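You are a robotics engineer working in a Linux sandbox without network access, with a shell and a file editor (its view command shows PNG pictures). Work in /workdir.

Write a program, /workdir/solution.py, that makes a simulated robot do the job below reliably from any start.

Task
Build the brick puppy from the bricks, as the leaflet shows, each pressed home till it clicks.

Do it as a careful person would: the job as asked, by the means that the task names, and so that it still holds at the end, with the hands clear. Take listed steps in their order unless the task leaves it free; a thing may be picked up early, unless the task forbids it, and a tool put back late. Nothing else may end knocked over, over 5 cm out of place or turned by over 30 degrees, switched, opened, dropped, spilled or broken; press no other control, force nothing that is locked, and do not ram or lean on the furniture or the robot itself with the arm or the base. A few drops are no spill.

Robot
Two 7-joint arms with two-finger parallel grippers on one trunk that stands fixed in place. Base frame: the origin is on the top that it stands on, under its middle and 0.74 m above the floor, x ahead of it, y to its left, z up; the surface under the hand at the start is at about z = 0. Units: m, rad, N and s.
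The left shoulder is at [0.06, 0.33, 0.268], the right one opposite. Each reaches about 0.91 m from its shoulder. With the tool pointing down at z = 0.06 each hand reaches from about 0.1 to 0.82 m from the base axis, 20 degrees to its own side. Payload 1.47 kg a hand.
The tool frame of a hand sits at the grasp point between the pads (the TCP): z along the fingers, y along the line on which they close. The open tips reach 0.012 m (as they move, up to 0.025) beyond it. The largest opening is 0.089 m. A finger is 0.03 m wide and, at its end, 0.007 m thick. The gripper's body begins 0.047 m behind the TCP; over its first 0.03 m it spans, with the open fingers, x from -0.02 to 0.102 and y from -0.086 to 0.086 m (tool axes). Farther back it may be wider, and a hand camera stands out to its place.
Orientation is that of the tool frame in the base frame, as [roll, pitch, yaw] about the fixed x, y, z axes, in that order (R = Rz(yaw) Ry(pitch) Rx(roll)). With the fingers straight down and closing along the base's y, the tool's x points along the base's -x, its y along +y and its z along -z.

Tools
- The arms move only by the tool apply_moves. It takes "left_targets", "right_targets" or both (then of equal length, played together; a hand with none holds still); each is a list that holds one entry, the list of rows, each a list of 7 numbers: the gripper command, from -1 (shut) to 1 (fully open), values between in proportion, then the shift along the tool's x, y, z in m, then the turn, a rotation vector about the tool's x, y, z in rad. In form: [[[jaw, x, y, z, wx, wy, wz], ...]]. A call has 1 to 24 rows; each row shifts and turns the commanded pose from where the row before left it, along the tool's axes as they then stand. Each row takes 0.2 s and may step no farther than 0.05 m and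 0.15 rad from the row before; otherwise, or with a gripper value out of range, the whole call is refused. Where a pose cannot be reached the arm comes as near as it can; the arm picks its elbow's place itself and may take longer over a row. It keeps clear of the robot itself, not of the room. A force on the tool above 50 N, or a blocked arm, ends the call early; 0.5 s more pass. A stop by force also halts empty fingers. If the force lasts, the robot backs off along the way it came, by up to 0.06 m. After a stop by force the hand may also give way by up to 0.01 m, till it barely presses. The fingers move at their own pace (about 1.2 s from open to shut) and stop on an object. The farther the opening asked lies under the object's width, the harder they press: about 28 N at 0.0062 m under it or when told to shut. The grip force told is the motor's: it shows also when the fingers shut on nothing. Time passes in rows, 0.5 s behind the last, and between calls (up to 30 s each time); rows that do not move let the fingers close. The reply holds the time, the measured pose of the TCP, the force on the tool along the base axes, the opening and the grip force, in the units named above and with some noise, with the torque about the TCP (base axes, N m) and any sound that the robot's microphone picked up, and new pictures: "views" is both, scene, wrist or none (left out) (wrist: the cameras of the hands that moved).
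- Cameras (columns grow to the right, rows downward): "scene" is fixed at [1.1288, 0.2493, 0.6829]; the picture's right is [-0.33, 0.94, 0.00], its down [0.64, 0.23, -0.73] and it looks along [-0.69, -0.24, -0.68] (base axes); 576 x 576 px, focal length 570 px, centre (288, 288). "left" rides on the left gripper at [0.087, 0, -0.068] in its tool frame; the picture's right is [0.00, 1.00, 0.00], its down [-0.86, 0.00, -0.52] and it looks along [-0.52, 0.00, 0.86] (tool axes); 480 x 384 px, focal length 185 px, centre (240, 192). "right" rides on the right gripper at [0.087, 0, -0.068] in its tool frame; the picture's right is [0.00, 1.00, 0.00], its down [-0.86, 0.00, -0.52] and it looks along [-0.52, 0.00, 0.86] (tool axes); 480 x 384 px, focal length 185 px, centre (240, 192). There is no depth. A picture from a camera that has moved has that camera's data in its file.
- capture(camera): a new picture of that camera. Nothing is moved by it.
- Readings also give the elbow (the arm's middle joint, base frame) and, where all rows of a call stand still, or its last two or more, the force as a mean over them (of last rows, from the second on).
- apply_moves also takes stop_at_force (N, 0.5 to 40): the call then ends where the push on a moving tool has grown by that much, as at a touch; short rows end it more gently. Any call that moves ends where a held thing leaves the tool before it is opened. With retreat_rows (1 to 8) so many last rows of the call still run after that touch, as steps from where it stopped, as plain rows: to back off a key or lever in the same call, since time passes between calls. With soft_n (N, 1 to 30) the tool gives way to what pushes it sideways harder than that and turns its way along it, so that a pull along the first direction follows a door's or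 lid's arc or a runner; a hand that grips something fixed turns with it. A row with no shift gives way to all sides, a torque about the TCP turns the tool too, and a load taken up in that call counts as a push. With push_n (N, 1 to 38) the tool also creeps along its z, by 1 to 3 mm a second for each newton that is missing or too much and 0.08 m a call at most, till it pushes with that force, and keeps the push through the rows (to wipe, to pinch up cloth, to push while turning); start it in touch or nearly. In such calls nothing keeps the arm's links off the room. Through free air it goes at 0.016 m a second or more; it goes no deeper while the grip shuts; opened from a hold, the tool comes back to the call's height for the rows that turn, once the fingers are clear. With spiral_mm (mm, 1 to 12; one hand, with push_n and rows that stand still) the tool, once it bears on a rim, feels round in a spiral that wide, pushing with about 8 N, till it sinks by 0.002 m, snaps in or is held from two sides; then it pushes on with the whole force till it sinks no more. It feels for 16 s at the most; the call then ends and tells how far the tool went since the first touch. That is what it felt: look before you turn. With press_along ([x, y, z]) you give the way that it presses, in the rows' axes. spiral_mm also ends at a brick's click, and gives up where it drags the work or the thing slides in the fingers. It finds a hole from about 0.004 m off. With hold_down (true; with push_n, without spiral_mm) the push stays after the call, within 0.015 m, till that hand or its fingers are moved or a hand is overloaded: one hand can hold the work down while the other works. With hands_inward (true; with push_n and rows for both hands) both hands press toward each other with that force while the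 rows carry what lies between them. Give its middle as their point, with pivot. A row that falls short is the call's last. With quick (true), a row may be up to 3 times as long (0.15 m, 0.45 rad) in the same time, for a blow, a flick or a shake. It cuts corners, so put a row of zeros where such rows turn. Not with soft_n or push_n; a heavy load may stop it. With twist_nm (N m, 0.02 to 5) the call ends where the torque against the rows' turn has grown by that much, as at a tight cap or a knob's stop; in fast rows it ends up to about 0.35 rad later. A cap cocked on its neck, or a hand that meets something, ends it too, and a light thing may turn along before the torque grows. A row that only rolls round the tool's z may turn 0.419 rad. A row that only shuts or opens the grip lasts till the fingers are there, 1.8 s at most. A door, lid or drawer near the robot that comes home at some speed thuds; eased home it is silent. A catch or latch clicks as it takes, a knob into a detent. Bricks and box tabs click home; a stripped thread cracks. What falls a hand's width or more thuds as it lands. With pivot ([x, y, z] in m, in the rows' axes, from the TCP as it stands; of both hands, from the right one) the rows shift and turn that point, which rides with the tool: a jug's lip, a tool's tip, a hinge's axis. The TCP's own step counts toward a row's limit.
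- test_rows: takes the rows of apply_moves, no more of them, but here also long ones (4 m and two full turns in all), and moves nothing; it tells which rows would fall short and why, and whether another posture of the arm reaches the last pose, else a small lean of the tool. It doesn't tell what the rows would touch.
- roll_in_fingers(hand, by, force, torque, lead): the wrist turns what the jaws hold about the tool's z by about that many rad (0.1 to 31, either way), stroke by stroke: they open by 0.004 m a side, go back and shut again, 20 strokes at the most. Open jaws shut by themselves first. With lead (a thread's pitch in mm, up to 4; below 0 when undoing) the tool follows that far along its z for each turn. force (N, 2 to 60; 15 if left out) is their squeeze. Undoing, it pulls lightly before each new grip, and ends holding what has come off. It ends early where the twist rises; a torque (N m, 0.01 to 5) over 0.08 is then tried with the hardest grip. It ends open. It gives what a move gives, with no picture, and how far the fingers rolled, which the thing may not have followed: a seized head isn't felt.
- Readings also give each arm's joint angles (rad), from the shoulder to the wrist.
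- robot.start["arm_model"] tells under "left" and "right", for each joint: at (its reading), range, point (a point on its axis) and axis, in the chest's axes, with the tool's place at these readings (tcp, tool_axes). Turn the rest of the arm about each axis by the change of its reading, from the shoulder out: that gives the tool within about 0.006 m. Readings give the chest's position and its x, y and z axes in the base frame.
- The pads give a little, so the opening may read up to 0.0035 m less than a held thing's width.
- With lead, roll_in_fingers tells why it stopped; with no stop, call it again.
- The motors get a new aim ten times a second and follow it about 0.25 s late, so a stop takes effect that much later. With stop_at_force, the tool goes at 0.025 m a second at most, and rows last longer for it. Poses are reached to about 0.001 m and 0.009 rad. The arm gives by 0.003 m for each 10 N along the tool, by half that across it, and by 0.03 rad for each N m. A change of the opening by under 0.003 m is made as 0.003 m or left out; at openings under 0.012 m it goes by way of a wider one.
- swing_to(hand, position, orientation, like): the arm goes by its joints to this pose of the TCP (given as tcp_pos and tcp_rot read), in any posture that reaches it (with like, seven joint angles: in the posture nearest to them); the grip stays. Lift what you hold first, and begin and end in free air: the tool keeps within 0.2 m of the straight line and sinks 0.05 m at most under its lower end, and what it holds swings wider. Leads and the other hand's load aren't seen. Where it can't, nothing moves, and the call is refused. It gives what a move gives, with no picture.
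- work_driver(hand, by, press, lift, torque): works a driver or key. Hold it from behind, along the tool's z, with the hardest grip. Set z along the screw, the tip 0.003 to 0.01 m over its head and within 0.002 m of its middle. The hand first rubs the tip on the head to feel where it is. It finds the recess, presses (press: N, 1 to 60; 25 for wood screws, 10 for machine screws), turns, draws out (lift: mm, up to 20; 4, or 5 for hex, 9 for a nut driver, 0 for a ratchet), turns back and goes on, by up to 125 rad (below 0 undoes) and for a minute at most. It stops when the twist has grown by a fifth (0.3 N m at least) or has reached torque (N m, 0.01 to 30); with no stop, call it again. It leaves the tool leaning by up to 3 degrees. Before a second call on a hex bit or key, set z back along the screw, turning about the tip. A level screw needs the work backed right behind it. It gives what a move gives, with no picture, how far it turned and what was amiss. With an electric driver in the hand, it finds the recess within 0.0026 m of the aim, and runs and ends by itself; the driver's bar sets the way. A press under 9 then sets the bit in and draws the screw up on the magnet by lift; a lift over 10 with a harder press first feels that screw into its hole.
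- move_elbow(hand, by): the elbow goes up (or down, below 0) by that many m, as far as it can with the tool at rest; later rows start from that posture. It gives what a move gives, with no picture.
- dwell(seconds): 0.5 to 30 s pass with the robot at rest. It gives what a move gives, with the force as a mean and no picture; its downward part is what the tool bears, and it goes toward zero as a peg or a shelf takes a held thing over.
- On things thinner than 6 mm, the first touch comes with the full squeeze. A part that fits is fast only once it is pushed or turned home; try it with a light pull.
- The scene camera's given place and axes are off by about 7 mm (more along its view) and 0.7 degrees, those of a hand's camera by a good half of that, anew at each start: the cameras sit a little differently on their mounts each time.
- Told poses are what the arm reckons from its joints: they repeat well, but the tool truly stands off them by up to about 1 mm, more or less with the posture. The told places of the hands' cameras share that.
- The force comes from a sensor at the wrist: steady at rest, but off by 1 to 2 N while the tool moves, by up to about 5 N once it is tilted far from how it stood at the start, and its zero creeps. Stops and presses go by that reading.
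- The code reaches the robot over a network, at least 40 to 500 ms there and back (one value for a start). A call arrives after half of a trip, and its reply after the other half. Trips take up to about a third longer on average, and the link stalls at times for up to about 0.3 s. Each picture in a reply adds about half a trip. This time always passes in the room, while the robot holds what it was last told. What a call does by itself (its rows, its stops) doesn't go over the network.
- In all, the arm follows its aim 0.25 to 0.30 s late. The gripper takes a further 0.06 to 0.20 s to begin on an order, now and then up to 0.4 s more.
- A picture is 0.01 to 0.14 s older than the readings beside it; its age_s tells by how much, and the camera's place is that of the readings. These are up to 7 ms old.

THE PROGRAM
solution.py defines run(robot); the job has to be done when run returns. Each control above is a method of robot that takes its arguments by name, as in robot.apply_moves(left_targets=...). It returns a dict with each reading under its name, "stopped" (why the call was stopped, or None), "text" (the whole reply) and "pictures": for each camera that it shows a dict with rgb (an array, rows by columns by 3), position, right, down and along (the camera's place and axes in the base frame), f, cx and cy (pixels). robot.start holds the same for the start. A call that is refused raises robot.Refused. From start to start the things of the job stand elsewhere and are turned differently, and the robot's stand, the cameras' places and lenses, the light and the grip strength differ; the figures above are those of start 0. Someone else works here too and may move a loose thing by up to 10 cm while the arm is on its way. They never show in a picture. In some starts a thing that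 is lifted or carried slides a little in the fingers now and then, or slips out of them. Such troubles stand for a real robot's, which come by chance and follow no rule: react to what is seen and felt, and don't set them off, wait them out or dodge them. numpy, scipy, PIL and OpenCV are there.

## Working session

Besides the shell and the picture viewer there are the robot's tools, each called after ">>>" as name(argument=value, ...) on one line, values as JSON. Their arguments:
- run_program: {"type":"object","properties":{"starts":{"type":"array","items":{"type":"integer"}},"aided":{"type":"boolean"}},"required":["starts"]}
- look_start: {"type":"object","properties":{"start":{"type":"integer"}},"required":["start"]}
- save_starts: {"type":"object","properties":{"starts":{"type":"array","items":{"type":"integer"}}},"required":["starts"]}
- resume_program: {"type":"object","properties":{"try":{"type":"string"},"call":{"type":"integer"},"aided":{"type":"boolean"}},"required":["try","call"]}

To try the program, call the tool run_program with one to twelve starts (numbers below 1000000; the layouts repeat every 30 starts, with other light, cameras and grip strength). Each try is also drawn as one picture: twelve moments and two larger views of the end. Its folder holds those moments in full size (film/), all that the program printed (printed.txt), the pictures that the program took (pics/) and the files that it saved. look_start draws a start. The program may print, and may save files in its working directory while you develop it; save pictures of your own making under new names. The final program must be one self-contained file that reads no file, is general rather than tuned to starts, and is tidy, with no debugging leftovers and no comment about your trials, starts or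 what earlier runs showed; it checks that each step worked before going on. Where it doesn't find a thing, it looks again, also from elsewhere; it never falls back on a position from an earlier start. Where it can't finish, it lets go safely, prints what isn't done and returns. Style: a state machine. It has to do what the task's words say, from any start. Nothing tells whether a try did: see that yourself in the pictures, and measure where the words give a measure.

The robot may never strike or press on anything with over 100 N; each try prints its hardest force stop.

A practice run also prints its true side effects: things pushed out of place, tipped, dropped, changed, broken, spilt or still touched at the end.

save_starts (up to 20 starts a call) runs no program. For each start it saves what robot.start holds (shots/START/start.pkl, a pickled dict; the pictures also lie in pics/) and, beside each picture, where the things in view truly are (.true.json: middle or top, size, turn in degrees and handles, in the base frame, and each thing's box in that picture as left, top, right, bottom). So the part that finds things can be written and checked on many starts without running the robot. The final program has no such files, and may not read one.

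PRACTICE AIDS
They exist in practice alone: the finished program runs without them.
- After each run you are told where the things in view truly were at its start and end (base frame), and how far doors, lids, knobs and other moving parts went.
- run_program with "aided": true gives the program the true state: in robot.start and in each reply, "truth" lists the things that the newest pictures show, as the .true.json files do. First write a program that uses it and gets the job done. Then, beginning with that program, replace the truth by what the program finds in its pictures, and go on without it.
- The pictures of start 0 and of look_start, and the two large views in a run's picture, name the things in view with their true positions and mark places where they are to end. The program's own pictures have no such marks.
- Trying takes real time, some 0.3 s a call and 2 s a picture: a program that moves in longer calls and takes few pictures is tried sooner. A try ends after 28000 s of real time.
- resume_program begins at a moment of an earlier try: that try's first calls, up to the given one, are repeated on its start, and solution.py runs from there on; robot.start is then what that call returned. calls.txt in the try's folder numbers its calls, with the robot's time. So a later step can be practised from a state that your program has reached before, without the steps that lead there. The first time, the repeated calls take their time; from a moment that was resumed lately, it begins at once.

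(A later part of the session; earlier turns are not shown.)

```bash
cd /workdir && wc -l src/* dev/* | tail -40 && cat src/a_model.py src/b_motion.py
```

```text
  17423 dev/cols.pkl
     33 dev/data.py
     17 dev/draw.py
      9 dev/ed.py
     21 dev/exp_cam.py
     18 dev/exp_press.py
     19 dev/exp_probe.py
     16 dev/exp_survey.py
     32 dev/frames.py
     22 dev/hard.py
     25 dev/kin0.py
     44 dev/lib0.py
     95 dev/mock.py
     14 dev/mont.py
      3 dev/nv.sh
     28 dev/ortho.py
     12 dev/pics.py
     18 dev/rect.py
     62 dev/replay.py
     46 dev/rows.pkl
     25 dev/seats.py
     24 dev/slips.py
     16 dev/t_box.py
     38 dev/t_cal.py
     20 dev/t_col.py
     57 dev/t_find.py
     30 dev/t_held.py
     23 dev/t_mount.py
     25 dev/t_plate.py
     32 dev/t_room.py
     31 dev/t_route.py
     28 dev/t_slide.py
     34 dev/t_view.py
     10 dev/tables.pkl
     20 dev/tables.py
     54 dev/trace.py
      1 dev/trims.pkl
     82 dev/truthworld.py
     65 dev/wrap.py
  20679 total
"""Builds the brick puppy of the leaflet on its base plate.

The job is a state machine (class Job, at the end). It rests on a model of the parts, a motion
planner for the two arms, and camera code that fits the part models to the pictures.
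Poses are 4 x 4 matrices in the base frame; units are m, rad and N.
"""
from copy import copy
from dataclasses import dataclass, field, replace
from enum import Enum, auto
from functools import cache
from itertools import combinations

import cv2
import numpy as np
from scipy.sparse.csgraph import dijkstra
from scipy.spatial import ConvexHull
from scipy.spatial.distance import cdist
from scipy.spatial.transform import Rotation

# ----------------------------------------------------------------------------------------------
# Geometry
# ----------------------------------------------------------------------------------------------

X, Y, Z = np.eye(3)
QUARTER = np.pi / 2


def rot(axis, angle):
    """Rotation matrices about the x (0), y (1) or z (2) axis, for one angle or an array."""
    angle = np.asarray(angle, float)
    i, j = (axis + 1) % 3, (axis + 2) % 3
    m = np.zeros(angle.shape + (3, 3))
    m[..., axis, axis] = 1
    m[..., i, i] = m[..., j, j] = np.cos(angle)
    m[..., j, i] = np.sin(angle)
    m[..., i, j] = -np.sin(angle)
    return m


def pose(position=(0, 0, 0), rotation=np.eye(3)):
    m = np.eye(4)
    m[:3, :3], m[:3, 3] = rotation, position
    return m


def flat(x, y, yaw, z=0.0):
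    return pose((x, y, z), rot(2, yaw))


def twist(six):
    """The pose made of a shift and a rotation vector."""
    return pose(six[:3], Rotation.from_rotvec(six[3:]).as_matrix())


def shifted(frame, by):
    return pose(by) @ frame


def inverse(frame):
    return pose(-frame[:3, :3].T @ frame[:3, 3], frame[:3, :3].T)


def apply(frame, points):
    return np.asarray(points) @ frame[:3, :3].T + frame[:3, 3]


def yaw_of(frame):
    return np.arctan2(frame[1, 0], frame[0, 0])


def wrap(angle, period=2 * np.pi):
    return (angle + period / 2) % period - period / 2


def turn_between(a, b):
    """The rotation vector from pose a to pose b, in the axes of a."""
    return Rotation.from_matrix(a[:3, :3].T @ b[:3, :3]).as_rotvec()


def apart(a, b):
    """The distance between two poses, seen from above."""
    return np.linalg.norm(a[:2, 3] - b[:2, 3])


def tilt_of(frame):
    return np.arccos(np.clip(frame[2, 2], -1, 1))


def norm(vectors):
    return np.linalg.norm(vectors, axis=-1)


# ----------------------------------------------------------------------------------------------
# The parts and the leaflet's steps
# ----------------------------------------------------------------------------------------------

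PITCH = 0.016
PLAY = 0.0003
BRICK_HEIGHT = 0.0192
PLATE_HEIGHT = 0.0064
STUD_HEIGHT = 0.0042
STUD_RADIUS = 0.0047
RIM_RADIUS = 0.0038
SLOPE_LIP = 0.0064


class Part:
    """A kind of part. Its origin is the middle of its underside; a slope falls toward +x."""

    def __init__(self, name, colour, columns, rows, height, top='studs'):
        self.name, self.colour, self.height, self.top = name, colour, height, top
        a, b = (columns * PITCH - PLAY) / 2, (rows * PITCH - PLAY) / 2
        self.half = np.array([a, b])
        if top == 'slope':
            profile = [(-a, 0), (a, 0), (a, SLOPE_LIP), (0, height), (-a, height)]
        else:
            profile = [(-a, 0), (a, 0), (a, height), (-a, height)]
        n = len(profile)
        self.corners = np.array([(x, y, z) for y in (-b, b) for x, z in profile])
        self.faces = [list(range(n)), list(range(2 * n - 1, n - 1, -1))]
        self.faces += [[i, i + n, (i + 1) % n + n, (i + 1) % n] for i in range(n)]
        normals = np.array([np.cross(*np.diff(self.corners[f[:3]], axis=0)) for f in self.faces])
        self.normals = normals / norm(normals)[:, None]
        self.offsets = np.sum(self.normals * self.corners[[f[0] for f in self.faces]], axis=1)
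        studded = {'studs': columns, 'slope': 1, 'smooth': 0}[top]
        self.studs = np.array([((i - (columns - 1) / 2) * PITCH, (j - (rows - 1) / 2) * PITCH,
                                height) for i in range(studded) for j in range(rows)]).reshape(-1, 3)
        self.full_height = height + (STUD_HEIGHT if studded else 0)
        stud_tops = self.studs[:, None] + STUD_HEIGHT * Z + rot(2, np.arange(8) * np.pi / 4) @ X * STUD_RADIUS
        points = np.vstack([self.corners, stud_tops.reshape(-1, 3)])
        self.hull = points[ConvexHull(points).vertices]
        self.middle = np.array([0, 0, height / 2])
        self.shape = columns, rows, height, top
        self.period = 2 * np.pi if top == 'slope' else QUARTER if columns == rows else np.pi

    def alike(self, frame):
        """The poses in which the part looks just as it does in this one."""
        return [frame @ flat(0, 0, a) for a in np.arange(0, 2 * np.pi - 0.1, self.period)]

    def box(self, frame):
        """An upright box round the part: its pose and half sizes."""
        points = apply(frame, self.hull)
        level = frame[:3, np.argmin(abs(frame[2, :3]))]
        axes = flat(0, 0, np.arctan2(level[1], level[0]))
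        local = points @ axes[:3, :3]
        return axes @ pose((local.max(0) + local.min(0)) / 2), np.ptp(local, axis=0) / 2


BASE = Part('base plate', 'green', 12, 6, PLATE_HEIGHT)
WHITE = Part('white 2x2 brick', 'white', 2, 2, BRICK_HEIGHT)
ORANGE = Part('orange 2x2 brick', 'orange', 2, 2, BRICK_HEIGHT)
BROWN2 = Part('brown 2x2 brick', 'brown', 2, 2, BRICK_HEIGHT)
BROWN3 = Part('brown 2x3 brick', 'brown', 3, 2, BRICK_HEIGHT)
BROWN4 = Part('brown 2x4 brick', 'brown', 4, 2, BRICK_HEIGHT)
BLACK4 = Part('black 2x4 brick', 'black', 4, 2, BRICK_HEIGHT)
TAIL = Part('white slope', 'white', 2, 2, BRICK_HEIGHT, 'slope')
SNOUT = Part('beige slope', 'beige', 2, 2, BRICK_HEIGHT, 'slope')
COLLAR = Part('red 2x2 plate', 'red', 2, 2, PLATE_HEIGHT)
TILE = Part('brown tile', 'brown', 2, 2, PLATE_HEIGHT, 'smooth')
PARTS = (WHITE, ORANGE, BROWN2, BROWN3, BROWN4, BLACK4, TAIL, SNOUT, COLLAR, TILE)


@dataclass(eq=False)
class Step:
    """One part of a leaflet step. All parts sit on the plate's long middle line."""
    number: int
    part: Part
    column: float           # its middle, in studs from the plate's tail end
    level: int              # its underside, in plate heights over the table
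    yaw: float = 0.0
    grip_shift: float = 0.0  # along the part, to keep the fingers off a wider neighbour

    @property
    def place(self):
        return flat((self.column - 6) * PITCH, 0, self.yaw, self.level * PLATE_HEIGHT)


LEAFLET_STEPS = (
    Step(2, WHITE, 3, 1), Step(2, WHITE, 7, 1), Step(2, ORANGE, 10, 1),
    Step(3, BROWN3, 3.5, 4), Step(3, BROWN3, 6.5, 4),
    Step(4, WHITE, 5, 7),
    Step(5, BROWN2, 3, 7), Step(5, BROWN2, 7, 7),
    Step(6, TAIL, 3, 10), Step(6, COLLAR, 7, 10),
    Step(7, BROWN4, 7, 11),
    Step(8, BLACK4, 6, 14, yaw=QUARTER), Step(8, SNOUT, 8, 14, grip_shift=0.003),
    Step(9, TILE, 6, 17),
)

# The leaflet leans back on a stand. Its origin is the middle of its lower edge; +y is behind it.
LEAFLET_HALF_WIDTH = 0.21
LEAFLET_TOP = np.array([0.135, 0.265])
LEAFLET_DEPTH = 0.193


# ----------------------------------------------------------------------------------------------
# The arms: kinematics, shape and moves
# ----------------------------------------------------------------------------------------------

SHOULDER = np.array([0.06, -0.33, 0.268])
UPPER_ARM = np.array([0.0525, 0, 0.293])
FOREARM = np.array([-0.0775, 0, 0.3425])
WRIST = np.array([-0.076, 0, 0.247])
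FLANGE_TO_TOOL = np.diag([-1.0, -1.0, 1.0])
POINTING_DOWN = np.diag([-1.0, 1.0, -1.0])
WIDEST = 0.0888
FINGER_HALF_WIDTH = 0.015
JOINT_WEIGHTS = np.array([1, 1.5, 0.7, 1.2, 0.4, 0.4, 0.15])
WRIST_SWIVELS = np.array([0, .06, -.06, .15, -.15, .3, -.3, .5, -.5, .8, -.8, 1.2, -1.2])

# Balls (x, y, z, radius) that cover links 1 to 6 of the right arm, each in its link's frame.
LINK_BALLS = [np.array(balls) for balls in (
    [(0, -.052, 0, .052)],
    [(0, -.045, .07, .052), (0, -.015, .13, .052), (0, 0, .19, .048)],
    [(.02, 0, .245, .055), (.0525, .045, .293, .052), (.0525, -.045, .293, .052)],
    [(-.05, 0, .07, .065), (-.0775, 0, .14, .048), (-.0775, 0, .21, .048)],
    [(0, .035, -.06, .045), (0, -.035, -.06, .045), (0, .04, 0, .045), (0, -.04, 0, .045)],
    [(-.076, 0, -.005, .05), (-.076, 0, .055, .043)])]
INNER_BALLS = sum(map(len, LINK_BALLS[:2]))
ARM_BALLS = sum(map(len, LINK_BALLS[:4]))
HAND_BALLS = np.array([
    (0, .024, -.073, .03), (0, -.024, -.073, .03), (0, .015, -.11, .037), (0, -.015, -.11, .037),
    (0, 0, -.15, .044), (-.04, 0, -.103, .028), (.092, 0, -.083, .021), (.06, 0, -.105, .013)])


def tip_reach(opening):
    """How far the finger tips stand beyond the TCP."""
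    return np.interp(opening, [0, .016, .032, .045, .06, .075, WIDEST],
                     [.0246, .0252, .0247, .0234, .0211, .0172, .0121])


def tool_balls(opening):
    """Balls that cover the gripper, in the tool frame."""
    tip, inner = tip_reach(opening), opening / 2
    finger = [(x, inner + y, tip - back, r) for x in (-.01, 0, .01)
              for y, back, r in ((.0035, .005, .005), (.006, .018, .007), (.007, .034, .008))]
    finger += [(0, inner + .014, tip - .053, .018), (0, .75 * inner + .04, 1.5 * tip - .088, .013)]
    finger = np.array(finger)
    return np.vstack([HAND_BALLS, finger, finger * [1, -1, 1, 1]])


def tool_rotation(heading, lean=0.0):
    """Fingers down, the camera facing the heading; a positive lean lifts the camera's side."""
    return rot(2, heading) @ POINTING_DOWN @ rot(1, lean)


def turned(rotations, vectors):
    return np.einsum('...ij,...j->...i', rotations, vectors)


class Chain:
    """The kinematics of one arm. The left arm is the mirror image of the right."""

    def __init__(self, hand, limits):
        self.mirror = np.array([1.0, -1.0 if hand == 'left' else 1.0, 1.0])
        self.shoulder = SHOULDER * self.mirror
        self.limits = np.array(limits)

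    def _links(self, q):
        axes, links = np.eye(3), []
        origin = np.broadcast_to(SHOULDER, q.shape[:-1] + (3,))
        for joint in range(6):
            if joint in (3, 4):
                origin = origin + axes @ (UPPER_ARM if joint == 3 else FOREARM)
            axes = axes @ rot(1 if joint % 2 else 2, q[..., joint])
            links.append((axes, origin))
        return links, (axes @ rot(2, q[..., 6]) @ FLANGE_TO_TOOL, origin + axes @ WRIST)

    def tool(self, q):
        axes, origin = self._links(np.asarray(q))[1]
        return pose(origin * self.mirror, axes * np.outer(self.mirror, self.mirror))

    def balls(self, q, carried):
        """Middles (postures, balls, 3) and radii of the arm's balls and those on its tool."""
        links, tool = self._links(q)
        groups = LINK_BALLS + [carried * [*self.mirror, 1]]
        middles = [origin[:, None] + balls[:, :3] @ axes.transpose(0, 2, 1)
                   for (axes, origin), balls in zip(links + [tool], groups)]
        return np.concatenate(middles, axis=1) * self.mirror, np.vstack(groups)[:, 3]

    def postures(self, frames):
        """Joint angles (poses, choices, 7) that reach the poses, and how awkward each is."""
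        frames = np.asarray(frames)
        flange = frames[:, :3, :3] * np.outer(self.mirror, self.mirror) @ FLANGE_TO_TOOL
        reach = frames[:, :3, 3] * self.mirror - SHOULDER
        to_flange = reach - WRIST[2] * flange[:, :, 2]
        level, in_plane = (np.arctan2(np.sum(across * flange[:, :, 0], 1), np.sum(across * flange[:, :, 1], 1))
                           for across in (np.cross(Z, to_flange), np.cross(to_flange, flange[:, :, 2])))
        q7 = np.column_stack([level[:, None] + WRIST_SWIVELS, in_plane[:, None] + WRIST_SWIVELS[:3]])
        wrist_side, shoulder_side = np.repeat([[1, 1, -1, -1], [1, -1, 1, -1]], q7.shape[1], axis=1)
        q7 = np.tile(q7, 4)
        axes6 = flange[:, None] @ rot(2, -q7)
        to_wrist = reach[:, None] - axes6 @ WRIST
        upper, fore = norm(UPPER_ARM), norm(FOREARM)
        bend = (norm(to_wrist) ** 2 - upper ** 2 - fore ** 2) / (2 * upper * fore)
        straight = np.arctan2(UPPER_ARM[0], UPPER_ARM[2]) - np.arctan2(FOREARM[0], FOREARM[2])
        q4 = straight + np.arccos(bend.clip(-1, 1))
        in4 = rot(1, -q4) @ UPPER_ARM + FOREARM
        in6 = turned(axes6.swapaxes(-1, -2), to_wrist)
        fold = in4[..., 2] / np.hypot(in6[..., 0], in6[..., 2])
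        q6 = wrist_side * np.arccos(fold.clip(-1, 1)) - np.arctan2(in6[..., 0], in6[..., 2])
        in5 = turned(rot(1, q6), in6)
        q5 = np.arctan2(0, in4[..., 0]) - np.arctan2(in5[..., 1], in5[..., 0])
        axes3 = axes6 @ rot(1, -q6) @ rot(2, -q5) @ rot(1, -q4)
        q1 = np.arctan2(shoulder_side * axes3[..., 1, 2], shoulder_side * axes3[..., 0, 2])
        q2 = shoulder_side * np.arccos(axes3[..., 2, 2].clip(-1, 1))
        q3 = np.arctan2(shoulder_side * axes3[..., 2, 1], -shoulder_side * axes3[..., 2, 0])
        q = np.stack([q1, q2, q3, q4, wrap(q5), wrap(q6), wrap(q7)], axis=-1)
        room = np.minimum(q - self.limits[:, 0], self.limits[:, 1] - q)
        cost = (0.6 * abs(q3) + 0.3 * abs(q[..., 4]) + 3 * (0.25 - room).clip(0).sum(-1)
                + 2 * (straight + 0.6 - q4).clip(0))
        usable = (bend < 0.994) & (abs(fold) < 1 + 1e-9) & (room.min(-1) > 0.04) & (abs(q3) < 1.5)
        return q, np.where(usable, cost, np.inf)


class Arm:
    """One arm: its latest readings and its moves."""

    def __init__(self, robot, hand):
        self.robot, self.hand = robot, hand
        self.chain = Chain(hand, robot.start['arm_model'][hand]['range'])
        self.jaw, self.clicks = 1.0, 0
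        self._read(robot.start)

    def _read(self, reply):
        def reading(name):
            return np.array(reply[f'{self.hand}_{name}'], float)
        self.tool = pose(reading('tcp_pos'), Rotation.from_euler('xyz', reading('tcp_rot')).as_matrix())
        self.joints, self.force = reading('joint angles'), reading('ft_force')
        self.opening = float(reading('grip_width'))
        self.stopped = reply['stopped']
        self.clicks += sum(line.count('click') for line in reply['text'].splitlines() if 'heard' in line)

    def _play(self, steps, views='none', **options):
        rows = [[self.jaw, *map(float, step)] for step in steps]
        reply = self.robot.apply_moves(**{f'{self.hand}_targets': [rows]}, views=views, **options)
        self._read(reply)
        return reply

    def _at(self, goal):
        return not self.stopped and norm(self.tool[:3, 3] - goal[:3, 3]) < 0.008

    def picture(self):
        """Comes to rest and takes a picture with the hand's camera."""
        pictures = self._play(np.zeros((1, 6)), 'wrist').get('pictures') or {}
        return pictures.get(self.hand) or self.robot.capture(camera=self.hand)['pictures'][self.hand]

    def slide(self, goal, stride=0.02, touch=None):
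        """Goes straight to the pose; with touch, stops at that force. Tells if it got there."""
        shift, turn = goal[:3, 3] - self.tool[:3, 3], turn_between(self.tool, goal)
        if norm(turn) < 0.009:
            turn = np.zeros(3)
        count = int(np.clip(np.ceil(max(norm(shift) / stride, norm(turn) / 0.1)), 1, 24))
        turns = Rotation.from_rotvec(np.outer(np.arange(count) / count, turn)).as_matrix()
        self._play([np.r_[axes.T @ shift, turn] / count for axes in self.tool[:3, :3] @ turns],
                   **({'stop_at_force': touch} if touch else {}))
        return self._at(goal)

    def shift(self, by, stride=0.02):
        return self.slide(shifted(self.tool, by), stride)

    def rise(self, by):
        """Goes up; where the fingers part from something, the move stops and is taken up again."""
        goal = shifted(self.tool, by * Z)
        return self.slide(goal) or self.slide(goal)

    def wait(self):
        self._play(np.zeros((5, 6)))

    def settle(self, goal, within):
        """Goes to the pose and trims till the readings agree with it."""
        for attempt in range(5):
            shift, turn = goal[:3, 3] - self.tool[:3, 3], turn_between(self.tool, goal)
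            if np.all(abs(shift) < within) and norm(turn) < 0.014:
                break
            gain = 0.7 if attempt else 1.0
            self.slide(shifted(self.tool @ twist(np.r_[0, 0, 0, gain * turn]), gain * shift), 0.01)

    def feel_down(self, depth):
        """Sinks slowly by up to this depth. Tells if it touched something."""
        self.slide(shifted(self.tool, -depth * Z), 0.001, touch=3)
        return bool(self.stopped)

    def swing(self, joints):
        """Goes to the posture by the joints, in short legs. Tells if it got there."""
        legs = int(norm((joints - self.joints) * JOINT_WEIGHTS) / 1.1) + 1
        for posture in np.linspace(self.joints, joints, legs + 1)[1:]:
            goal = self.chain.tool(posture)
            try:
                self._read(self.robot.swing_to(
                    hand=self.hand, position=goal[:3, 3].tolist(), like=posture.tolist(),
                    orientation=Rotation.from_matrix(goal[:3, :3]).as_euler('xyz').tolist()))
            except self.robot.Refused:
                return False
            if not self._at(goal):
                return False
        return True

    def raise_elbow(self):
        try:
            self._read(self.robot.move_elbow(hand=self.hand, by=0.05))
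        except self.robot.Refused:
            pass

    def set_jaws(self, opening):
        jaw = float(np.clip(2 * opening / WIDEST - 1, -1, 1))
        if abs(jaw - self.jaw) > 0.02:
            self.jaw = jaw
            self._play(np.zeros((2, 6)))

    def press(self, force):
        """Presses down till a click or this force, and eases off. Gives the least height reached.

        The arm gives outward under a load, so the aim is drawn in, lest the plate be dragged.
        """
        start, rest, aim = self.tool[:3, 3], self.force, np.zeros(3)
        outward = (start - self.chain.shoulder) * [1, 1, 0]
        lowest = start[2]
        for _ in range(14):
            load = self.force - rest
            if self.clicks or load[2] > force:
                break
            down = np.clip(0.0005 * (force - load[2]), 0.001, 0.003)
            step = -down * (Z + 0.3 * outward / norm(outward)) + 0.0003 * load * [1, 1, 0]
            self.shift(step, 0.0012)
            aim += step
            lowest = min(lowest, self.tool[2, 3])
        self.shift(self.tool[:3, 3] - start - aim, 0.002)
        return lowest

    def balls(self, postures=None):
        """Balls (x, y, z, radius) that cover the arm as it stands, or in these postures."""
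        postures = self.joints[None] if postures is None else postures
        middles, radii = self.chain.balls(postures, tool_balls(self.opening))
        return np.column_stack([middles.reshape(-1, 3), np.tile(radii, len(postures))])


# ----------------------------------------------------------------------------------------------
# Planning round the things in the room
# ----------------------------------------------------------------------------------------------

# The robot's fixed parts: boxes (pose, half sizes) and rods (end, end, radius).
POLE_BRACKET = (pose((-0.018, 0, 0.075)), np.array([0.083, 0.028, 0.015]))
POLE_RODS = [((0, 0, -0.02), (0, 0, 0.02), 0.05), ((0, 0, 0.08), (-0.2, 0, 0.85), 0.025)]
COLUMN_RADIUS = 0.05
FLANGE_RADIUS = 0.064
TRAVEL_GAP = 0.02
RANDOM = np.random.default_rng(0)
# The robot refuses to come nearer than this to its columns, its other arm and that arm's shoulder.
COLUMN_GAP, ARM_GAP, SHOULDER_GAP = 0.018, 0.09, 0.14


def box_gap(points, frame, half):
    beyond = abs((points - frame[:3, 3]) @ frame[:3, :3]) - half
    return norm(beyond.clip(0)) + beyond.max(-1).clip(max=0)


def rod_gap(points, start, end, radius):
    along = np.subtract(end, start)
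    share = ((points - start) @ along / (along @ along)).clip(0, 1)
    return norm(points - start - share[..., None] * along) - radius


def ball_gap(points, balls):
    return (cdist(points.reshape(-1, 3), balls[:, :3]) - balls[:, 3]).min(-1).reshape(points.shape[:-1])


def leaflet_gap(points, frame):
    x, y, z = np.moveaxis(apply(inverse(frame), points), -1, 0)
    back, up = LEAFLET_TOP / norm(LEAFLET_TOP)
    across = np.max([z * back - y * up, z - LEAFLET_TOP[1], y - LEAFLET_DEPTH], axis=0)
    beyond = np.stack([abs(x) - LEAFLET_HALF_WIDTH, across], axis=-1)
    return norm(beyond.clip(0)) + beyond.max(-1).clip(max=0)


def column_rods(shoulder):
    foot = shoulder * [1, 1, 0]
    return [(foot, shoulder, COLUMN_RADIUS), (foot - 0.01 * Z, foot, FLANGE_RADIUS),
            (foot + (-0.04, 0, 0.04), foot + (-0.085, 0, 0.04), 0.025)]


def part_balls(part, grip):
    """Balls that cover a held part, in the tool frame."""
    xs = np.linspace(-1, 1, round(part.half[0] / 0.008)) * (part.half[0] - 0.008)
    middles = [(x, y, part.height / 2) for x in xs for y in (-0.008, 0.008)]
    return np.column_stack([apply(grip, middles), np.full(len(middles), 0.012)])


@dataclass(eq=False)
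class Reach:
    """A tool pose for an arm, with the pose that it is approached from and the posture there."""
    arm: Arm
    goal: np.ndarray
    hover: np.ndarray
    joints: np.ndarray
    cost: float


class Space:
    """The room as one arm meets it.

    tool: the balls on its tool; boxes: things that its hand keeps off; floor: the height that its
    fingers and their load keep over; others: balls that stand for the other arm.
    """

    def __init__(self, arm, room, tool, boxes=(), floor=-np.inf, others=None):
        self.arm, self.chain, self.room, self.tool = arm, arm.chain, room, tool
        self.boxes, self.floor, self.others = [*boxes, *room.clutter, POLE_BRACKET], floor, others
        self.far_shoulder = arm.chain.shoulder * [1, -1, 1]

    def gaps(self, q):
        """The least gap to anything, for each posture."""
        middles, radii = self.chain.balls(q, self.tool)
        gap = middles[..., 2] - np.where(radii > 0.0125, max(self.floor, 0), self.floor)
        for normal, offset in self.room.walls:
            gap = np.minimum(gap, offset - middles[..., :2] @ normal)
        if self.room.leaflet is not None:
            gap = np.minimum(gap, leaflet_gap(middles, self.room.leaflet) - 0.006)
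        for rod in POLE_RODS:
            gap = np.minimum(gap, rod_gap(middles, *rod))
        gap = np.minimum(gap, norm(middles - self.far_shoulder) - SHOULDER_GAP)
        if self.others is not None:
            gap = np.minimum(gap, ball_gap(middles, self.others) - ARM_GAP)
        outer = middles[:, ARM_BALLS:]
        near = [rod_gap(outer, *rod) - COLUMN_GAP
                for rod in column_rods(self.chain.shoulder) + column_rods(self.far_shoulder)]
        near += [box_gap(outer, *box) for box in self.boxes]
        near += [norm(outer - middles[:, i, None]) - radii[i] + 0.01 for i in range(INNER_BALLS)]
        gap[:, ARM_BALLS:] = np.minimum(gap[:, ARM_BALLS:], np.min(near, axis=0))
        return (gap - radii).min(-1)

    def reaches(self, goals, height, least=0.003):
        """For each goal the best way to reach it from so high over it, or None."""
        hovers = [shifted(goal, height * Z) for goal in goals]
        (at_goal, goal_cost), (at_hover, hover_cost) = map(self.chain.postures, (goals, hovers))
        change = abs(at_goal[:, :, None] - at_hover[:, None]).max(-1)
        pairing = np.where(change < 0.7, hover_cost[:, None] + 2 * change, np.inf)
        at_hover = np.take_along_axis(at_hover, pairing.argmin(-1)[..., None], axis=1)
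        cost = (goal_cost + pairing.min(-1)) / 2
        found = [None] * len(goals)
        ranked = np.argsort(cost, axis=1)
        for choices in (ranked[:, :1], ranked[:, 1:7]):
            pairs = [(i, j) for i, row in enumerate(choices) for j in row if np.isfinite(cost[i, j])
                     and (found[i] is None or found[i].cost > cost[i, j] + 0.3)]
            if not pairs:
                continue
            low, high = at_goal[tuple(zip(*pairs))], at_hover[tuple(zip(*pairs))]
            gaps = self.gaps(np.vstack([low, (2 * low + high) / 3, (low + 2 * high) / 3, high]))
            for (i, j), gap in zip(pairs, gaps.reshape(4, -1).T):
                total = cost[i, j] + 80 * max(0.0, least + 0.012 - gap.min())
                if gap.min() > least and gap[3] > 0.008 and (found[i] is None or total < found[i].cost):
                    found[i] = Reach(self.arm, goals[i], hovers[i], at_hover[i, j], total)
        return found

    def _waypoints(self, start, goal):
        """Postures to pass through: the two ends lifted or drawn in, and random ones between."""
        points = []
        for end in (start, goal):
            tool = self.chain.tool(end)
            inward = (self.chain.shoulder - tool[:3, 3]) * [1, 1, 0]
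            shifts = np.vstack([np.outer((0.04, 0.09, 0.16, 0.26), Z),
                                RANDOM.uniform((-0.08, -0.08, 0), (0.08, 0.08, 0.3), (24, 3))
                                + RANDOM.uniform(-0.1, 0.4, (24, 1)) * inward])
            q, cost = self.chain.postures([shifted(tool, shift) for shift in shifts])
            cost = 0.3 * cost + abs(q - end).sum(-1)
            points += [choices[c.argmin()] for choices, c in zip(q, cost) if np.isfinite(c.min())]
        mixed = np.array(points)[RANDOM.integers(len(points), size=40)] if points else np.zeros((0, 7))
        for joint in (0, 6):
            share = RANDOM.uniform(-0.4, 1.4, len(mixed)).clip(0, 1)
            mixed[:, joint] = start[joint] + share * (goal[joint] - start[joint])
        between = start + RANDOM.uniform(-0.1, 1.1, (50, 1)) * (goal - start)
        between[:, 6] = start[6] + RANDOM.uniform(-0.1, 1.1, 50) * (goal[6] - start[6])
        noise = RANDOM.normal(size=(50, 7)) * [1, 0.7, 0.5, 0.9, 0, 0.3, 1] * RANDOM.uniform(0.1, 0.6, (50, 1))
        noise[:, 5] -= noise[:, 1] + noise[:, 3]
        limits = self.chain.limits
        return np.vstack(points + [mixed, (between + noise).clip(limits[:, 0] + 0.1, limits[:, 1] - 0.1)])

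    def route(self, start, goal):
        """Postures that lead from start to goal in straight moves of the joints, or None."""
        ends = self.gaps(np.array([start, goal]))

        def margin(q):
            away = norm((q[:, None] - [start, goal]) * JOINT_WEIGHTS)
            eased = ends - 0.003 + 0.02 * (away - 0.1).clip(0)
            return np.minimum(eased.min(-1), max(min(TRAVEL_GAP, ends.max()), 0.008))

        def passable(a, b):
            q = np.linspace(a, b, int(norm((b - a) * JOINT_WEIGHTS) / 0.025) + 3)
            return all(np.all(self.gaps(part) >= margin(part)) for part in (q[2::5], q))

        if passable(start, goal):
            return [goal]
        nodes, known = np.array([start, goal]), {(0, 1): False}
        for _ in range(3):
            more = self._waypoints(start, goal)
            nodes = np.vstack([nodes, more[self.gaps(more) > margin(more)]])
            lengths = cdist(nodes * JOINT_WEIGHTS, nodes * JOINT_WEIGHTS) + 0.15
            for i, j in known:
                if not known[i, j]:
                    lengths[i, j] = lengths[j, i] = np.inf
            for _ in range(400):
                before = dijkstra(lengths, indices=0, return_predecessors=True)[1]
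                path = [1]
                while path[0] > 0:
                    path.insert(0, before[path[0]])
                if path[0] < 0:
                    break
                legs = list(zip(path, path[1:]))
                for i, j in [legs[0], legs[-1]] + legs[1:-1]:
                    if (i, j) not in known:
                        known[i, j] = passable(nodes[i], nodes[j])
                    if not known[i, j]:
                        lengths[i, j] = lengths[j, i] = np.inf
                        break
                else:
                    return list(nodes[path[1:]])
        return None
```

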